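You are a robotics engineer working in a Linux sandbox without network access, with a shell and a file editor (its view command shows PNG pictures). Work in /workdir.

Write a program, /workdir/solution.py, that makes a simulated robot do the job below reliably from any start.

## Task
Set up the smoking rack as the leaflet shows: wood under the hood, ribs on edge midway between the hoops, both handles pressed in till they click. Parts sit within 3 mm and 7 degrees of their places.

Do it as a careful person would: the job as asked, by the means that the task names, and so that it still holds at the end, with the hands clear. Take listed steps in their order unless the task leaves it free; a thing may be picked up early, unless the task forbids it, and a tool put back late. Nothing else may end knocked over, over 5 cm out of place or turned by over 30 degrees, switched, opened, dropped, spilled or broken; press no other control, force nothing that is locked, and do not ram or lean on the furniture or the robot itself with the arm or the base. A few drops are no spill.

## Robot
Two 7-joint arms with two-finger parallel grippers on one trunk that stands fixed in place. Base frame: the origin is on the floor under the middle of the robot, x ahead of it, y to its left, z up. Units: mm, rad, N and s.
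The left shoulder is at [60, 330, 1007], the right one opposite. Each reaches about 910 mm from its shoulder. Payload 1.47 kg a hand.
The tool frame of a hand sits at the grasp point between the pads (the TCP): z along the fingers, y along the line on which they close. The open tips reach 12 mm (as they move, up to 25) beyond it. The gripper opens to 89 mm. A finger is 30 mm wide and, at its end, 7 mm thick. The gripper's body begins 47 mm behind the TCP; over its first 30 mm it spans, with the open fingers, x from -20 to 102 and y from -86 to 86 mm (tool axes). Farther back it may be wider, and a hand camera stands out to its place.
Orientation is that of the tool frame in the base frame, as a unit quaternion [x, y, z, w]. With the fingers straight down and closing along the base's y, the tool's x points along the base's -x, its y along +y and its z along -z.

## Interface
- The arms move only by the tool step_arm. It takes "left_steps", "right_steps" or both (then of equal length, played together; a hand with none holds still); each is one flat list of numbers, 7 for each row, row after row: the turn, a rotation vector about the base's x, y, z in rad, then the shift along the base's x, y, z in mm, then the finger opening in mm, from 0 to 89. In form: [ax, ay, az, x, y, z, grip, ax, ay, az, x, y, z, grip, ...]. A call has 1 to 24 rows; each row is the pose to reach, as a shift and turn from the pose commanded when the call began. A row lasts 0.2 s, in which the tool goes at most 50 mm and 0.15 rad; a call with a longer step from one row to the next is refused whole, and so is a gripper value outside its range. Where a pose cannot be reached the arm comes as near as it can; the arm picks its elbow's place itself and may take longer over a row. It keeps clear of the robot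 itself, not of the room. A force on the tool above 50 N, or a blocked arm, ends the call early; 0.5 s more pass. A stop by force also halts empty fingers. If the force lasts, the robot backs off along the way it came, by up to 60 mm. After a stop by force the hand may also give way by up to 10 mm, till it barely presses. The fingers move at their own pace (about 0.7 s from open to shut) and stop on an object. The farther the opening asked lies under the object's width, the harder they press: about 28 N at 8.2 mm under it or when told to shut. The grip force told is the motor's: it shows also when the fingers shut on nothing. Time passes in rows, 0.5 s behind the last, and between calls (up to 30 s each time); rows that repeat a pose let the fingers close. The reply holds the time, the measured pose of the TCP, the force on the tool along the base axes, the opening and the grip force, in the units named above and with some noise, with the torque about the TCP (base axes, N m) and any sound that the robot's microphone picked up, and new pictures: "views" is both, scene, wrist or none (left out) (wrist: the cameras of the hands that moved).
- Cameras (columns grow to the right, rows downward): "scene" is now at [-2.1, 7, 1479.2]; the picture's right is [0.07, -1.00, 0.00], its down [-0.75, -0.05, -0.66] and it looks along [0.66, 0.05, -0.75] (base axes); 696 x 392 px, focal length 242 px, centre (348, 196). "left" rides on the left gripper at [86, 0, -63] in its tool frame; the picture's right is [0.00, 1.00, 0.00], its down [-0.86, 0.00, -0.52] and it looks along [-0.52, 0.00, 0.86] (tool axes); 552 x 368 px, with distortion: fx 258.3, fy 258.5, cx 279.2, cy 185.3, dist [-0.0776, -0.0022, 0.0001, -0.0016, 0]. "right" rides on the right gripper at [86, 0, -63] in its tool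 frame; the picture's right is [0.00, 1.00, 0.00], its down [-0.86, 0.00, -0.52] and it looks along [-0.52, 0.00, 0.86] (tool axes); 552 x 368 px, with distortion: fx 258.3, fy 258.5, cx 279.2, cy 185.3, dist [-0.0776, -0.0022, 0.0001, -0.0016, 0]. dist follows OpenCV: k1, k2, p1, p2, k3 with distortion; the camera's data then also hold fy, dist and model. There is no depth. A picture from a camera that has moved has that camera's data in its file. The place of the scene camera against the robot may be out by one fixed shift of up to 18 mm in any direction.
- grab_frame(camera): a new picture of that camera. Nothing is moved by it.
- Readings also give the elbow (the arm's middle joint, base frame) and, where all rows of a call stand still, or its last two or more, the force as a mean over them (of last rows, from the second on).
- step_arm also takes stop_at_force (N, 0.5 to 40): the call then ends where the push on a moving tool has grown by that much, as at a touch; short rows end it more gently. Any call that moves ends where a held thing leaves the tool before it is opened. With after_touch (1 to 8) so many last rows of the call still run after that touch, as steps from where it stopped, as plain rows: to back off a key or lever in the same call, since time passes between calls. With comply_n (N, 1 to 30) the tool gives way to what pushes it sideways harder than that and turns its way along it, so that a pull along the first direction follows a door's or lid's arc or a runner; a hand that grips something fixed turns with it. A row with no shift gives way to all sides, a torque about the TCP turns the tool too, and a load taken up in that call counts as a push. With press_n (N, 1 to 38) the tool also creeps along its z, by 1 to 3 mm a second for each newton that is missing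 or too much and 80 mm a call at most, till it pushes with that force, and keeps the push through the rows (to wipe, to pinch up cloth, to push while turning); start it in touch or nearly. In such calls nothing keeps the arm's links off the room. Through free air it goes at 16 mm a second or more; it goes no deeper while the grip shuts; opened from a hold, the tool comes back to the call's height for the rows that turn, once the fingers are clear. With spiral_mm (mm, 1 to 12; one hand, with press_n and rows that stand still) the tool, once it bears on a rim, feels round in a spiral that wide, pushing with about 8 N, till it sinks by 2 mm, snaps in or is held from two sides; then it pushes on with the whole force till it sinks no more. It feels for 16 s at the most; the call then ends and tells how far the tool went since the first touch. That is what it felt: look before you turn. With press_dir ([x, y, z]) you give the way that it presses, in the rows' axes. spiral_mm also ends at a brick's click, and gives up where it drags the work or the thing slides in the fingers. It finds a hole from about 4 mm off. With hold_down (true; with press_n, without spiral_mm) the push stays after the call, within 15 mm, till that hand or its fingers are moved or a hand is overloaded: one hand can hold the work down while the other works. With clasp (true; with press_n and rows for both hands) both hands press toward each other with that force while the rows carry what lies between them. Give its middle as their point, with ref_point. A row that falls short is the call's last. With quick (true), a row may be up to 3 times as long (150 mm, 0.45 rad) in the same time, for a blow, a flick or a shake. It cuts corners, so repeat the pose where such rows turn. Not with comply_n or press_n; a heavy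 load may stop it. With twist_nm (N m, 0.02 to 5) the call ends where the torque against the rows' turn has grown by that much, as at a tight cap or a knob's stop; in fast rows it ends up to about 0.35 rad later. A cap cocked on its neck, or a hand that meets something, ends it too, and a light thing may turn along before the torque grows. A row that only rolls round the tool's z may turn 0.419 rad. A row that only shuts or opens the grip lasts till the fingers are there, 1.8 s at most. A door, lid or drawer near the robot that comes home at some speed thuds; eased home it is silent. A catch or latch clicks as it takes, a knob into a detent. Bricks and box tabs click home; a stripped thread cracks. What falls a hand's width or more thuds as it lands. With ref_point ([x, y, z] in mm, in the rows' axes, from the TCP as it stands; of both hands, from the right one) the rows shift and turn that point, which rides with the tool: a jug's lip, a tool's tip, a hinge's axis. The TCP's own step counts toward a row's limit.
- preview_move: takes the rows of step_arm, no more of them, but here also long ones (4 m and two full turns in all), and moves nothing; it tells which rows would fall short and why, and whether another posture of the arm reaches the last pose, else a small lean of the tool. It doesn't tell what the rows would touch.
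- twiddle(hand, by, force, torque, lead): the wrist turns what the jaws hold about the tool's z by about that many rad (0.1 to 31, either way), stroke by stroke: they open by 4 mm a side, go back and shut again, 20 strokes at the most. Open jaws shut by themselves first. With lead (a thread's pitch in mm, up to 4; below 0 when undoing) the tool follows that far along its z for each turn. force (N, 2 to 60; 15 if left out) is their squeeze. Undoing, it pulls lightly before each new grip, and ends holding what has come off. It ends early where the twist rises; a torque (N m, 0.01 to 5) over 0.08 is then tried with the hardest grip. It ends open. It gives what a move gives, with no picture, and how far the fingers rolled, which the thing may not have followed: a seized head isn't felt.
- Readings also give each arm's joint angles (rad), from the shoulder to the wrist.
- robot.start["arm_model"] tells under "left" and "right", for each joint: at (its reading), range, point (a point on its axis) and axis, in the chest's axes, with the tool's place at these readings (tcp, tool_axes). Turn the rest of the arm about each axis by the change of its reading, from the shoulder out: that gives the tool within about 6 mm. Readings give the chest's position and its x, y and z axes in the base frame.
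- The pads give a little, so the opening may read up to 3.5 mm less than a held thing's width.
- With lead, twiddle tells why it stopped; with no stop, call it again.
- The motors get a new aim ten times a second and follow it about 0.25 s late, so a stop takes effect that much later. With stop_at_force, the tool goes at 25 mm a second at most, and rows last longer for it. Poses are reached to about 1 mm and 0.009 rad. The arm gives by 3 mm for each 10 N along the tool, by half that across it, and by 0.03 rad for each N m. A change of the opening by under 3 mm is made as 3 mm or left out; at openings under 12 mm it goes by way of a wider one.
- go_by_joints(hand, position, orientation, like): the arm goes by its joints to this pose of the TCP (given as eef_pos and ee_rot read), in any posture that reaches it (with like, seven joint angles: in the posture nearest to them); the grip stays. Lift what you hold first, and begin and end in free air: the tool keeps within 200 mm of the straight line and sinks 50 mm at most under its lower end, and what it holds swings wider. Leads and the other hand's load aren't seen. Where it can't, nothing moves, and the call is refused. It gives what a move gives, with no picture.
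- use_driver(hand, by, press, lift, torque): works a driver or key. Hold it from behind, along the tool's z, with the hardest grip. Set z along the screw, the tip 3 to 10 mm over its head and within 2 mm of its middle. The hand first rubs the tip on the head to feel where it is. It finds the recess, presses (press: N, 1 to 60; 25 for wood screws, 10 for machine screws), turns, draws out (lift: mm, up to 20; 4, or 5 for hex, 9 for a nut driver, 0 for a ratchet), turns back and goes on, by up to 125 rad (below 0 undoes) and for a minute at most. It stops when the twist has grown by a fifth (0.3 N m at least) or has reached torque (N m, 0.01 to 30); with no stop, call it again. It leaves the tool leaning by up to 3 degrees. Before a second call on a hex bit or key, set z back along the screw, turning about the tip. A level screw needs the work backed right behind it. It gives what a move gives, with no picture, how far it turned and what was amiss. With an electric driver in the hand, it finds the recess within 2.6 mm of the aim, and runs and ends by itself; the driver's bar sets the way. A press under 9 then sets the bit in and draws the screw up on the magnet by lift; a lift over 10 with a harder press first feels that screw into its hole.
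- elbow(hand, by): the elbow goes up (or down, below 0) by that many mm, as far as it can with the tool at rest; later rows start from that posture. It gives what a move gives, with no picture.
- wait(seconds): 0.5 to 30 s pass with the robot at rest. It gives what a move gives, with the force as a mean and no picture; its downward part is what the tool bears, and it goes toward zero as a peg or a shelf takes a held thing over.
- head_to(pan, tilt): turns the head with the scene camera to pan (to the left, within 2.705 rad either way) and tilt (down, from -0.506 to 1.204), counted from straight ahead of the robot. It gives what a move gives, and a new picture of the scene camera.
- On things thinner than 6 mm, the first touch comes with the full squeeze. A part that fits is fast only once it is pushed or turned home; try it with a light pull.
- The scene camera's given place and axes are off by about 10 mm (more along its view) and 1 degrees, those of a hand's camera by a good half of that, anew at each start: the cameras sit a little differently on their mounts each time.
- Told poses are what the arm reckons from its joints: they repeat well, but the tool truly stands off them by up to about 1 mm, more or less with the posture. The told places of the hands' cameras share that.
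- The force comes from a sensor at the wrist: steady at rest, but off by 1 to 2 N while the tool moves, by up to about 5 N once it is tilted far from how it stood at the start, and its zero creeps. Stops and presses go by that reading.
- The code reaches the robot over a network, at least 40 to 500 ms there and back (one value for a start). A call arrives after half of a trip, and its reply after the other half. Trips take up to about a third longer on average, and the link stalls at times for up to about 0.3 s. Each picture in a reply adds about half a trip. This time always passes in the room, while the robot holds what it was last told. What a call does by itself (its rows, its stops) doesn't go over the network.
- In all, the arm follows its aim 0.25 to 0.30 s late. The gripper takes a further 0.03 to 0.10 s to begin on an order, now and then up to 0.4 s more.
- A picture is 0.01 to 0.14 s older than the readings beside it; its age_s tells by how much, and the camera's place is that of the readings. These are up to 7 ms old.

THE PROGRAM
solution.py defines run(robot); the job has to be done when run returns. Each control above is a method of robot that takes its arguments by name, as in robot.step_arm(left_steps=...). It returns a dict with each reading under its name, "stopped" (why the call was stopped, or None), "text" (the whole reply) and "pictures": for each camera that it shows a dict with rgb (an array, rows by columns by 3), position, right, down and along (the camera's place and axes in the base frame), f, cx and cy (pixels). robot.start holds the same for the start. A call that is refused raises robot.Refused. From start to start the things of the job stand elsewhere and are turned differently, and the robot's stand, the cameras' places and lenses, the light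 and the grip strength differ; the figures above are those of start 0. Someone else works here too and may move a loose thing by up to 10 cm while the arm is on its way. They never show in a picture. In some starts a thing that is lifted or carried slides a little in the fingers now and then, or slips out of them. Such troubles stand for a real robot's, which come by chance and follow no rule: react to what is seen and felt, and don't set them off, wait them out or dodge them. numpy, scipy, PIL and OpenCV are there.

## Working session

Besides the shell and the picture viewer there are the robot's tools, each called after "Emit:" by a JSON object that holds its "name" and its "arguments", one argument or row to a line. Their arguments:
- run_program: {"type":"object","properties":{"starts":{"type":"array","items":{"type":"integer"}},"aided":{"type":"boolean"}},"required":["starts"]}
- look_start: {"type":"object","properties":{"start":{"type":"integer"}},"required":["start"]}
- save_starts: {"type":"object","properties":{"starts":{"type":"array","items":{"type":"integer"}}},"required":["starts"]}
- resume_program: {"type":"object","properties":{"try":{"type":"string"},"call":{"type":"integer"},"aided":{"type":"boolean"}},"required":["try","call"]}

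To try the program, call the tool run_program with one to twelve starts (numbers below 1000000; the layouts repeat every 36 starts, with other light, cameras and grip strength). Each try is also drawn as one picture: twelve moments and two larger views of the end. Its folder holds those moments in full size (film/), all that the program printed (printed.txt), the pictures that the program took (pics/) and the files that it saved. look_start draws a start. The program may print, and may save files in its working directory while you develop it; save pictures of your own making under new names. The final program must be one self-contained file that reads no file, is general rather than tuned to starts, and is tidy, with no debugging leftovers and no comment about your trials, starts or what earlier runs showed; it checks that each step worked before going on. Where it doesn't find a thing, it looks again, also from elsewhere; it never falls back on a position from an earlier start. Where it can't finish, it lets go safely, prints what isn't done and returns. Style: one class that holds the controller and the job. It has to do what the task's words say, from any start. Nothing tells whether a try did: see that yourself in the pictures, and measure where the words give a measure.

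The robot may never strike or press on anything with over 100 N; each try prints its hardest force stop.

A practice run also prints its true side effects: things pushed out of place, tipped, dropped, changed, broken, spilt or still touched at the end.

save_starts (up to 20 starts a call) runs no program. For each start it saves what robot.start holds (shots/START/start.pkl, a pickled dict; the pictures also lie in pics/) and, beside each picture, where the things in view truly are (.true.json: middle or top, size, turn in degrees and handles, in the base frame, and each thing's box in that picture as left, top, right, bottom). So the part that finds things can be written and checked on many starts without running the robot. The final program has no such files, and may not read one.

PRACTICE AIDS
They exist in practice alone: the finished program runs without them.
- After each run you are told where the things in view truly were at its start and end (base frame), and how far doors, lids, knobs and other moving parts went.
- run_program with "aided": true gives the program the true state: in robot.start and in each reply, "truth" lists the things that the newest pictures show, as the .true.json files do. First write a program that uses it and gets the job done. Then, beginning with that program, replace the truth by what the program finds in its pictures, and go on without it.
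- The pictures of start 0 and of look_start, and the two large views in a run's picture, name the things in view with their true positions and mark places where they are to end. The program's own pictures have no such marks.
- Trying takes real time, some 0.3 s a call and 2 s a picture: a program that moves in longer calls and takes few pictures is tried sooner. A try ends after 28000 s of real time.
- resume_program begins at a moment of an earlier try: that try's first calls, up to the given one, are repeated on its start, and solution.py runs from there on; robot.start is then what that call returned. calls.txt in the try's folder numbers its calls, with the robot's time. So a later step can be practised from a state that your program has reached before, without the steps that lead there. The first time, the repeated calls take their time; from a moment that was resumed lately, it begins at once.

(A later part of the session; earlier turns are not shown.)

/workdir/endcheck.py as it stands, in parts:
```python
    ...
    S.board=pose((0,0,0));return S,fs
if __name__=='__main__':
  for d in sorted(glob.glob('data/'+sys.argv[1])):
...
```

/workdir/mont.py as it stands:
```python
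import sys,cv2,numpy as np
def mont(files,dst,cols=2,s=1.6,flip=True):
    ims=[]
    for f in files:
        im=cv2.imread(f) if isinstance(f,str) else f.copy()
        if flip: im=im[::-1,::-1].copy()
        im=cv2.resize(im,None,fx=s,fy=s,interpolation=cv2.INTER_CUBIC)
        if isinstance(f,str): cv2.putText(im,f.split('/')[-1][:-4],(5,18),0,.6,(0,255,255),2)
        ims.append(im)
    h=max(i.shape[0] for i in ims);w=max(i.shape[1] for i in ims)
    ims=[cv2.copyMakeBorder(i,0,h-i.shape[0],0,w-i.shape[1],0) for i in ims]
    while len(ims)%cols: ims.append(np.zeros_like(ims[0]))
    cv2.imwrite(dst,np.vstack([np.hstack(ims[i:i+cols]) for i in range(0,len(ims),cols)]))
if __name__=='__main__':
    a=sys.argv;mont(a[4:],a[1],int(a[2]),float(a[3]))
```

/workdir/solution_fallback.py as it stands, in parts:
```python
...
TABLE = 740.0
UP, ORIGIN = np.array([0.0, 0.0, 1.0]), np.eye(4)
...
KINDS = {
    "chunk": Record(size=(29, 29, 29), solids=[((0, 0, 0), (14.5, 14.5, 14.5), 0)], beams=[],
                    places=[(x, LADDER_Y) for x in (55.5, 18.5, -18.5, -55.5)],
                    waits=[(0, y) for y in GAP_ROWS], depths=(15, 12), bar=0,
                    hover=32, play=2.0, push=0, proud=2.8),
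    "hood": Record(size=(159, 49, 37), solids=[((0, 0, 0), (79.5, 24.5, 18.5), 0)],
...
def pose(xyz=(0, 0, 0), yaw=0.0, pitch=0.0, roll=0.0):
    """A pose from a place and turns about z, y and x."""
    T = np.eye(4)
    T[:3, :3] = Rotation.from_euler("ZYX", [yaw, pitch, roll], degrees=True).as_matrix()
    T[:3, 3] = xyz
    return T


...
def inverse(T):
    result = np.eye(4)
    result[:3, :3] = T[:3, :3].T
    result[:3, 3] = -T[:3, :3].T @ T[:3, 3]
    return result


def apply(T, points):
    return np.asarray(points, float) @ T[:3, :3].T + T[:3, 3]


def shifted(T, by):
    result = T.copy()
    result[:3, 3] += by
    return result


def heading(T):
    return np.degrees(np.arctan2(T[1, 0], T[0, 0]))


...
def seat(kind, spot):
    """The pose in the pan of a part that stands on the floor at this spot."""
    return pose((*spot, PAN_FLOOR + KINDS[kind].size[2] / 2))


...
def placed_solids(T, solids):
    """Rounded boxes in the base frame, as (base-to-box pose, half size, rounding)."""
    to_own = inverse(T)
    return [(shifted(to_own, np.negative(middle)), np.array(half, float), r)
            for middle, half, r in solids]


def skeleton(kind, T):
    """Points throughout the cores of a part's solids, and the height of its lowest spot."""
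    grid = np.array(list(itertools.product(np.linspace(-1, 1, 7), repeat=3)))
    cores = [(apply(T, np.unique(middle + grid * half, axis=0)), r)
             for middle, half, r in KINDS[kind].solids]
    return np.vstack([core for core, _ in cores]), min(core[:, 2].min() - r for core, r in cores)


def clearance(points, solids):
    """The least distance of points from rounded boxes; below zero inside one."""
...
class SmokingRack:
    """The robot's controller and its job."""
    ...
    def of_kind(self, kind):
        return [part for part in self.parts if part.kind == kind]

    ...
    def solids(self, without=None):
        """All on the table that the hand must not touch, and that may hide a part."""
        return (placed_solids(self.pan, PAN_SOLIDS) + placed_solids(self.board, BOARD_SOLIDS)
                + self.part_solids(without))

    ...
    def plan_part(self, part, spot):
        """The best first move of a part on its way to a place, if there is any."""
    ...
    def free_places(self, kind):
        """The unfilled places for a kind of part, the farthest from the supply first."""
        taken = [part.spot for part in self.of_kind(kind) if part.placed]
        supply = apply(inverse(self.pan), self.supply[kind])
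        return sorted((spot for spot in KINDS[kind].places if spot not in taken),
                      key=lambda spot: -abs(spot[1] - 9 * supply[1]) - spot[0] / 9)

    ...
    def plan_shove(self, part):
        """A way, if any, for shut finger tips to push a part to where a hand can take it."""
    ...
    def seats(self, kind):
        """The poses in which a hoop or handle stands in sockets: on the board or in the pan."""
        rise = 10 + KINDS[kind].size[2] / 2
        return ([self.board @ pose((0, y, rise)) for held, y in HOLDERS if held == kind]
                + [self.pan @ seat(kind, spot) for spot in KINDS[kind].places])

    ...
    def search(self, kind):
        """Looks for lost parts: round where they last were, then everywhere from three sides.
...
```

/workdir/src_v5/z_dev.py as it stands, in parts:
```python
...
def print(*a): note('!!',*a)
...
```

```bash
cd /workdir && cat > mc.py <<'E'
from dw import *
LAY=[((705,50,4),(637,356,4),(715,-239)),((700,-25,-6),(724,290,-6),(680,-298)),((737,-98,4),(681,219,1),(759,-378)),((669,-88,9),(626,227,4),(710,-367)),((688,145,6),(636,457,11),(720,-132)),((713,-74,-7),(690,255,-12),(660,-350))]
def scene(rng,kind,k):
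    S=SmokingRack(Record(start={}));p,b,r=LAY[rng.integers(len(LAY))]
    S.pan=pose((p[0],p[1],TABLE),p[2]);S.board=pose((b[0],b[1],TABLE),b[2])@pose((45,1,0))
    home={'hoop':S.seats('hoop')[:5],'handle':S.seats('handle')[:2],'hood':[S.board@pose((-121,-10,28.5),90)],
          'rib':[pose((*r,TABLE),p[2])@pose((0,62-62*i,39)) for i in range(4)],'chunk':[pose((r[0]-150,r[1]+100-90*i,760),30*i) for i in range(4)]}
    order=list(KINDS)
    for kd in order:
        S.supply[kd]=np.mean([T[:3,3] for T in home[kd]],0)
        for i,q in enumerate(S.of_kind(kd)):
            if (order.index(kd),i)<(order.index(kind),k): q.spot=S.free_places(kd)[0];q.placed=True;q.pose=S.pan@seat(kd,q.spot)
            else: q.pose=home[kd][i]
    return S
def dropped(rng,kind):
    k=rng.integers(len(KINDS[kind].places));S=scene(rng,kind,k);q=S.of_kind(kind)[k];a=q.pose[:3,3];b=(S.pan@seat(kind,S.free_places(kind)[0]))[:3,3];q.pose=None
    c0=a+(b-a)*rng.random()**2+np.r_[rng.normal(0,(70,45)),0]
    for n in range(3000):
        c=c0+np.r_[rng.normal(0,5+n/30,2),0];inb=apply(inverse(S.board),c)
        floor=745 if (np.abs(apply(inverse(S.pan),c)[:2])<(87,157)).all() else 750 if -170<inb[0]<80 and abs(inb[1])<135 or abs(c[1]-S.supply['rib'][1])<135 and abs(c[0]+40-S.supply['rib'][0])<125 else 740
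        T=pose(c,rng.uniform(0,360),0,{'chunk':0,'hoop':90,'rib':90,'handle':86,'hood':rng.choice([0,90])}[kind]);core,low=skeleton(kind,T);T=shifted(T,(floor-low)*UP)
        dense=np.vstack([apply(T,m+np.random.default_rng(0).uniform(-1,1,(150,3))*h) for m,h,r in KINDS[kind].solids]+[skeleton(kind,T)[0]])
        if clearance(dense,S.solids())>KINDS[kind].solids[0][2] and c[0]>520: break
    q.pose=T
    return S,q
if __name__=='__main__':
  kind=sys.argv[1];stat={}
  for seed in range(int(sys.argv[2]),int(sys.argv[3])):
    rng=np.random.default_rng(seed);S,q=dropped(rng,kind);t0=time.time()
    def ok(): return any(S.plan_part(q,s) for s in S.free_places(kind)[:1])
    res='ok'
    if not ok():
        for o in S.of_kind(kind):
            if o is not q and not o.placed:
                for s in S.free_places(kind):
                    if S.plan_part(o,s) and clearance(skeleton(kind,S.pan@seat(kind,s))[0],placed_solids(q.pose,KINDS[kind].solids))>3: o.spot=s;o.placed=True;o.pose=S.pan@seat(kind,s);break
        if ok(): res='later'
        else:
            sh=bool(S.plan_shove(q));gone=[]
            for o in sorted((o for o in S.parts if o is not q and not(o.kind=='chunk' and o.placed)),key=lambda o:np.linalg.norm((o.pose-q.pose)[:2,3]))[:5]:
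                gone.append(o.kind+'P'*o.placed);o.pose=None
                if ok(): break
            else: gone.append('NEVER')
            res='shove' if sh else 'stuck';print(seed,res,q.pose[:3,3],'pan',apply(inverse(S.pan),q.pose[:3,3])[:2],'board',apply(inverse(S.board),q.pose[:3,3])[:2],'%.0f'%heading(q.pose),gone,'%.0fs'%(time.time()-t0),flush=True)
    stat[res]=stat.get(res,0)+1
  print(kind,stat)
E
(timeout 570 python3 mc.py hoop 0 150 > /tmp/e1.txt 2>&1 &); (for k in handle chunk rib hood; do timeout 140 python3 mc.py $k 0 60; done) > /tmp/e2.txt 2>&1; cat /tmp/e1.txt /tmp/e2.txt
```

```text
26 shove [808.7 298.2 743. ] pan [ 99.1 390.2] board [84.  75.9] 86 ['handle'] 18s
34 stuck [890.8  30.9 743. ] pan [184. -32.] board [ 185.5 -343. ] -43 ['hoopP', 'hoopP', 'hoopP', 'hoopP', 'hoodP', 'NEVER'] 2s
60 shove [818.4 106.1 743. ] pan [104.1 142.8] board [  68.1 -174. ] 106 ['hoodP'] 2s
103 shove [799.7 171.9 753. ] pan [ 78.6 206.2] board [  42.7 -110.6] -14 ['hoodP', 'handle', 'hoopP', 'handle', 'hoopP', 'NEVER'] 8s
108 stuck [850.2 -42.3 743. ] pan [132.3  48.2] board [ 173.5 -258.5] 172 ['hoopP', 'hoodP', 'hoopP', 'hoopP', 'hoopP', 'NEVER'] 17s
hoop {'ok': 143, 'shove': 3, 'stuck': 2, 'later': 2}
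handle {'ok': 60}
56 stuck [ 698.6 -105.2  764.5] pan [ -15.6 -249.9] board [ -90.9 -564.8] -75 ['rib'] 69s
chunk {'ok': 59, 'stuck': 1}
12 stuck [824.5 -30.9 752. ] pan [124.4   7.1] board [  88.5 -309.7] 88 ['hoopP', 'ribP', 'ribP', 'hoopP', 'hoopP', 'NEVER'] 27s
33 shove [ 793.2 -394.   762. ] pan [  35.4 -299.2] board [  56.5 -615.9] -88 ['hoopP', 'hoopP', 'ribP', 'hoopP', 'ribP', 'NEVER'] 5s
34 stuck [887.6  46.6 752. ] pan [182.  -16.1] board [ 183.4 -327.1] -43 ['hoopP', 'ribP', 'ribP', 'hoopP', 'hoopP', 'NEVER'] 2s
35 stuck [ 874.3 -204.8  752. ] pan [ 129.5 -116.2] board [ 140.8 -428.2] -86 ['hoopP', 'hoopP', 'ribP', 'hoopP', 'ribP', 'NEVER'] 13s
48 stuck [ 889.1 -241.4  752. ] pan [ 141.8 -153.6] board [ 155.1 -464.9] -70 ['hoopP', 'hoopP', 'ribP', 'hoopP', 'ribP', 'NEVER'] 11s
54 stuck [ 814.6 -127.5  752. ] pan [124.7 -90. ] board [  88.7 -406.8] -102 ['hoopP', 'hoopP', 'ribP', 'hoopP', 'ribP', 'NEVER'] 34s
12 stuck [774.  105.9 764.5] pan [134.  175.1] board [  94.2 -132.1] 88 ['hoop', 'hoop', 'hoop', 'hoop', 'hoop', 'NEVER'] 53s
18 stuck [880.1  43.  758.5] pan [151.6 136.5] board [ 185.  -168.8] -126 ['hoop', 'hoop', 'hoop', 'hoop', 'hoop', 'NEVER'] 3s
```

```bash
cd /workdir && cp -r src src_v6 && grep -h "inhand" runs/02[0-6]*/notes.txt | python3 -c "
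import sys,re,numpy as np
n=0
for l in sys.stdin:
    n+=1
    v=np.array(re.search(r'\] \w+ \[(.*?)\]',l).group(1).split(),float)
    if abs(v[:3]).max()>4 or abs(v[4])>4: print(l.strip()[:75])
print(n)" | head -70; sed -n 80,140p src/z_dev.py
```

```text
inhand[70] chunk [-1.1  0.7 -1.8 -0.1  7.3  0. ] err [-1.  -1.6 -2.9] y-0 t
inhand[76] chunk [-1.9  1.  -4.4 -0.1 16.8  0. ] err [-1.1 -1.4 -5.8] y0 t1
inhand[218] chunk [-0.6  0.2 -4.4 -0.  -2.   0.2] err [-1.3  0.5 -6.1] y-0 
inhand[310] hoop [-1.9  0.4  4.5  6.9  7.6  0.4] err [-2.2  0.7  3.3] y1 t1
inhand[405] hoop [ 0.  -1.  -7.7  1.3 -0.6 -0.1] err [-0.9 -0.2 -9.4] y-1 t
inhand[541] hoop [-1.3 -0.2 -4.1  0.3 -2.4 -0.3] err [-0.3 -0.5 -2. ] y-1 t
inhand[300] hoop [-0.4 -0.1 -7.  -0.6  2.4  0.1] err [-1.9  0.1 -7.5] y-0 t
inhand[336] hoop [-2.5 -0.3 -4.7 -1.3  1.6 -0.2] err [-2.2 -1.2  0.2] y0 t2
inhand[344] hoop [ -1.8  -0.4 -13.5  -0.1   2.    0.5] err [-1.2  0.9 -9. ]
inhand[131] chunk [-1.3 -0.4 -1.8  0.1 -4.7  0. ] err [-0.6 -1.2 -3.4] y-1 
inhand[293] hoop [ 0.4 -0.8 -3.   0.7 -4.2  1.8] err [ 0.5  0.1 -1.7] y1 t2
inhand[336] hoop [-4.8 -1.2 -3.2  0.1  2.2  1.1] err [-3.9 -0.3 -6.3] y1 t1
inhand[172] chunk [-2.  -0.7 -5.5  0.1  0.3 -0. ] err [ 0.4 -1.4 -6.8] y1 t
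inhand[329] hoop [ -5.6   0.  -12.5   1.2   2.5   0. ] err [ -6.5  -0.9 -13
inhand[341] hoop [-2.4 -0.  -7.3  1.   2.7 -0.1] err [ -0.8   0.2 -11. ] y-
inhand[477] hoop [-1.1 -0.3  5.  -0.8  2.2 -0.1] err [-1.5 -1.4  3.1] y0 t1
inhand[71] chunk [  1.1   0.  -15.5  -0.   -6.2   0.1] err [-0.4  0.5 -1. ]
inhand[105] chunk [ 1.4 -0.7  3.3  0.1  5.  -0.1] err [-1.4  0.5  2.2] y-1 
inhand[200] chunk [-2.2 -0.5 -3.1  0.  -5.4 -0. ] err [ 2.2 -0.4 -4.3] y-1 
inhand[413] hoop [ 2.2  0.2  0.9 -0.4 -5.6 -0.8] err [ 0.5  1.3 -1.5] y-1 t
inhand[421] hoop [ 1.4  0.1  5.6  0.3  4.1 -0.7] err [-0.3  0.1  2.6] y-1 t
inhand[586] hoop [-4.8 -1.3  1.9 -0.5  0.4  0.4] err [-0.5 -0.3 -2.5] y0 t1
inhand[661] hoop [ 0.9 -4.4  0.5 -9.7  0.  -0. ] err [-0.5 -4.4 -0.8] y0 t1
inhand[744] hoop [-1.   4.2  3.2 11.1  5.2  0.5] err [-2.  -3.8 -1.6] y0 t6
inhand[779] hoop [-17.9  -3.8   0.2 -10.    1.8  -0.2] err [-15.  -22.  -24
inhand[782] hoop [21.   2.2 10.3 10.1 -1.2 -0.1] err [ 22.8 -10.6 -13.1] y1
inhand[790] hoop [ 6.4 -0.2  1.3  0.4 -3.  -0. ] err [  7.8 -21.1 -17.3] y8
inhand[801] hoop [-18.    3.6   0.3  10.9   1.4   0.1] err [-20.1 -13.8 -24
inhand[804] hoop [  6.    5.4 -11.1  10.    0.9   0.1] err [  4.6 -13.7 -35
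inhand[918] hoop [ -5.7   5.4 -11.4  10.4  -1.8  -0.2] err [  2.5   3.1 -12
inhand[926] hoop [-13.3  -3.8   2.7  -9.4  -3.5   0.3] err [ 0.1 -3.8 -4.6]
inhand[929] hoop [-12.7  -3.7   4.5  -9.1 -10.7   0.8] err [ 1.  -3.8 -1.6]
inhand[940] hoop [-15.   -3.2   5.3  -9.5  -3.1   0.2] err [-0.8 -1.9 -5.1]
inhand[1332] handle [ 7.4  6.6 -9.1  8.8 -7.  -0.2] err - far nominal - far
inhand[1054] handle [-4.3 -6.1  3.7 -9.9  4.7 -0.1] err [-2.1 -9.5  2.6] y-
inhand[1065] handle [-1.1 -6.2  1.5 -9.7 -0.1  0.1] err [  2.9 -12.   -2. ]
inhand[1077] handle [ -3.7  -6.7   4.  -11.4   1.3  -0. ] err [ -2.  -18.2 
inhand[1088] handle [-1.  -1.1  4.2 -1.8  2.1 -0.1] err [  1.2 -19.9  -9.7]
inhand[1096] handle [ -2.2  -6.1   4.2 -10.7   3.1  -0.3] err [  0.9 -33.4 
inhand[1099] handle [-4.5 -4.7  6.3 -8.3  2.2 -0.2] err [ -1.5 -32.3 -12.2]
inhand[1107] handle [-5.6 -6.   2.9 -9.7  3.8 -0.5] err [ -2.3 -33.  -22.4]
inhand[151] chunk1 [-1.5  0.  -5.2  0.  -0.6  0. ] err [ 0.5 -0.9  0.9] y-0
inhand[231] hood1 [ 0.8  0.  -6.   0.  -1.2  0. ] err [ 0.9 -0.6 -0.6] y-0 
inhand[624] rib1 [-0.6  0.  -6.7  0.   0.7  0. ] err [ 0.3 -0.1  0.3] y0 t1
inhand[143] chunk1 [-0.4 -0.   5.1 -0.   0.2  0. ] err [-0.4  1.3  3.6] y-0
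inhand[150] chunk1 [-0.4  0.  -4.5  0.  -0.1  0. ] err [-0.8  0.  -4.1] y0 
inhand[334] hoop2 [-0.8 -0.  -9.3 -0.5  0.8 -0. ] err [ -0.2  -0.2 -10.8] y
inhand[762] rib1 [ 0.1  0.  -4.7  0.  -0.2  0. ] err [-0.6 -0.5 -0. ] y-0 t
inhand[845] handle2 [ -0.8   0.  -16.2   3.5  -0.1  -0. ] err [-1.7 -0.5  0
inhand[861] handle2 [ -0.3   0.  -16.4   1.6  -0.3  -0. ] err [-1.2 -0.3  0
inhand[643] hoop3 [ 5.   0.  -5.4 -3.7  4.5 -0. ] err [ 2.4 -0.1 -0. ] y87 
inhand[296] hood1 [ 0.4  0.  -5.1  0.  -1.3  0. ] err [ 0.4  1.3 -0.1] y0 t
inhand[806] rib1 [-0.6 -0.  -5.3 -0.  -0.9 -0. ] err [ 0.  -0.3 -0.7] y0 t1
inhand[876] rib3 [-1.4  0.  -5.2 -0.  -0.2 -0. ] err [ 0.3  1.3 -0.2] y63 t
inhand[1025] rib3 [ 0.3 -0.  -7.6 -0.   0.7 -0. ] err [ 0.2 -2.   0.5] y5 t
inhand[397] hoop2 [ 1.5 -0.   2.1 -0.6  4.7 -0. ] err [-0.5  0.2 -0.5] y0 t
inhand[413] hoop2 [ 0.9 -0.   2.  -0.9  4.9  0. ] err [-1.   0.4 -4.1] y1 t
inhand[578] hoop2 [  4.2  -0.  -11.3  -0.6  -0.   -0. ] err [-0.1 -0.2 -1.3
inhand[594] hoop2 [ 3.6  0.  -8.4  0.3 -0.4 -0. ] err [-0.5  0.7 -0.5] y0 t
inhand[983] rib3 [-0.8 -0.  -4.1  0.   0.7  0. ] err [ 0.9 -0.   0.3] y-24 
531
        if not r or s.mv.fallen: note('  squeeze[%d]'%n,h,w,s.got[0],r,'tip z %.1f'%apply(s.tool(h),hand_points(w))[:,2].min())
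        return r
    def set_grip(s,h,o):
        super().set_grip(h,o);s.got=getattr(s,'got',[])+[s.opening(h)]
    def take_hold(s,m):
        s.mv=m;note(' PICK[%d]'%s.n,m.part.kind,m.hand,'FALLEN' if m.fallen else 'NEAR' if s.nearly_there(m) else 'RELAY' if m.spot!=m.place else '-',tool_angles(m.source@m.grasp.tool),'depth',m.grasp.depth,'cost %.1f'%m.cost,m.source[:3,3],'->',m.spot);super().take_hold(m)
    def put(s,m):
        if not hasattr(m.part,'diced'):
            m.part.diced=1
            if s.dice.random()<DROPS.get(m.part.kind,0):
                a=s.tool(m.hand);b=s.pan@m.goal@m.grasp.tool;mid=between(a,b,s.dice.uniform(.15,.9));mid[0,3]+=s.dice.uniform(0,30)
                tops=[q.pose[2,3]+KINDS[q.kind].size[2]/2 for q in s.parts if q.pose is not None and min(np.linalg.norm((q.pose-e)[:2,3]) for e in (a,b))<200]
                mid[2,3]=max(tops+[785])+35+m.grasp.tool[2,3]+KINDS[m.part.kind].size[2]/2;a[2,3]=mid[2,3];s.move(m.hand,a)
                s.move(m.hand,mid@pose((0,0,0),*s.dice.uniform(-8,8,3)));g=s.grip[m.hand];s.grip[m.hand]=g+22
                s.shift(m.hand,60*unit((b-a)[:3,3]*(1,1,0)),step=15);s.set_grip(m.hand,g);note(' DROP[%d]'%s.n,m.part.kind,mid[:3,3]);raise Setback('dropped')
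        return super().put(m)
    def feel_down(s,h,aim,spec):
        r=super().feel_down(h,aim,spec);s.aim=aim;note('  feel[%d] %.1f'%(s.n,r),s.force(h));return r
    def press(s,h,f):
        r=super().press(h,f);note('  press[%d]'%s.n,f,(s.tool(h)-s.aim)[:3,3],s.force(h),r or '');return r
    def hunt_fallen(s,kind,views,b):
        F=super().hunt_fallen(kind,views,b);s.truth(views)
        for f in sorted(F,key=lambda f:-merit(f)-f.score/9)[:1]: note('  fallen[%d]'%views[0].n,kind,'%.2f %.1f %.2f'%(f.score,f.seen,f.fill),f.pose[:3,3],s.err(kind,f.pose),{(*t.pose[:3,3].astype(int).tolist(),t.tilt) for t in s.tr if t.kind==kind and t.tilt>12})
        return F
    def hunt(s,kind,views,b):
        s.truth(views);return super().hunt(kind,views,b)
    def adopt(s,kind,fits):
        lost=s.lost(kind);super().adopt(kind,fits)
        if lost: note(' claim[%d]'%s.n,kind,[s.err(kind,q.pose) if q.pose is not None else None for q in lost])
    def sweep(s,h,yaw=0):
        if yaw and s.board is not None: raise GiveUp('dev: not found')
        return super().sweep(h,yaw)
    def advance(s,kind):
        try:
            super().advance(kind)
            if DROPS and any(q.failures>5 and not q.placed for q in s.parts): raise GiveUp('dev: too many')
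        except GiveUp as e:
            if not DROPS: raise
            note('!! SKIP',kind,e);s.parts=[q for q in s.parts if q.pose is not None and (q.placed or q.failures<=5)]
    def survey(s):
        s.all=list(s.parts);s.dice=np.random.default_rng(int(s.robot.start['pictures']['scene']['rgb'].sum()))
        super().survey();note('survey',s.err('pan',s.pan),[vector(m) for m in s.mount.values()])
def run(robot):
    s=Dev(robot);t0=time.time()
    try: s.run()
    except Exception: print(traceback.format_exc())
    note('END t',s.state['t'],'calls',s.n,'pics',len(s.log),'real %.0f'%(time.time()-t0));pickle.dump(s.log,open('log.pkl','wb'))
```

```bash
cd /workdir && md5sum solution.py solution_final.py solution_fallback.py && wc -l solution.py src/* && ls && cat mk.sh keep.sh && df -h . | tail -1
```

```text
b748b800c2269c16e7ae96f17bfaf36b  solution.py
b748b800c2269c16e7ae96f17bfaf36b  solution_final.py
b748b800c2269c16e7ae96f17bfaf36b  solution_fallback.py
  1850 solution.py
    53 src/a_edges.py
   380 src/a_geom.py
   201 src/a_vision.py
   155 src/b_motion.py
   210 src/c_plan.py
   221 src/d_see.py
   124 src/e_find.py
   212 src/f_track.py
   294 src/g_job.py
    24 src/plan_test.py
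   113 src/x_aided.py
    31 src/y_exp.py
   126 src/z_dev.py
  3994 total
__pycache__
base.py
clean.py
crop.py
data
dv.py
dw.py
e1.py
e2.py
e3.py
e4.py
e5.py
e6.py
e7.py
e8.py
e9.py
ed.py
endcheck.py
ex1.py
ex2.py
ex3.py
ex4.py
ex5.py
ex6.py
exp_sq.py
geo.py
he.py
keep.sh
kin.py
layouts.pkl
lib.py
m1.png
m2.png
mc.py
mk.sh
mont.py
mounts
o1
o2
pics
pix.py
rep.py
runs
seq.py
shots
show.py
solution.py
solution_fallback.py
solution_final.py
src
src_v1
src_v2
src_v3
src_v4
src_v5
src_v6
start0
t1.py
t10.py
t11.py
t12.py
t13.py
t14.py
t15.py
t16.py
t17.py
t18.py
t19.py
t2.py
t20.py
t21.py
t22.py
t23.py
t24.py
t25.py
t26.py
t27.py
t28.py
t29.py
t3.py
t30.py
t31.py
t4.py
t40.py
t41.py
t5.py
t6.py
t7.py
t8.py
t9.py
v
vis.py
wood_a.png
woodcheck.py
cd /workdir; cat src/a_geom.py src/a_vision.py src/a_edges.py src/b_motion.py src/c_plan.py src/d_see.py src/e_find.py src/f_track.py src/g_job.py > clean.py
if [ "$1" = final ]; then cp clean.py solution.py; else cat clean.py src/z_dev.py > solution.py; fi
python3 -m py_compile solution.py && wc -l solution.py
cd /workdir; for d in runs/*; do n=$(basename $d); if [ -d $d/pics ] && [ ! -d data/$n ]; then mkdir -p data/$n; cp $d/pics/*.png data/$n/; fi; done; du -sh data
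/dev/vda        252G   11G   72G  13% /
```

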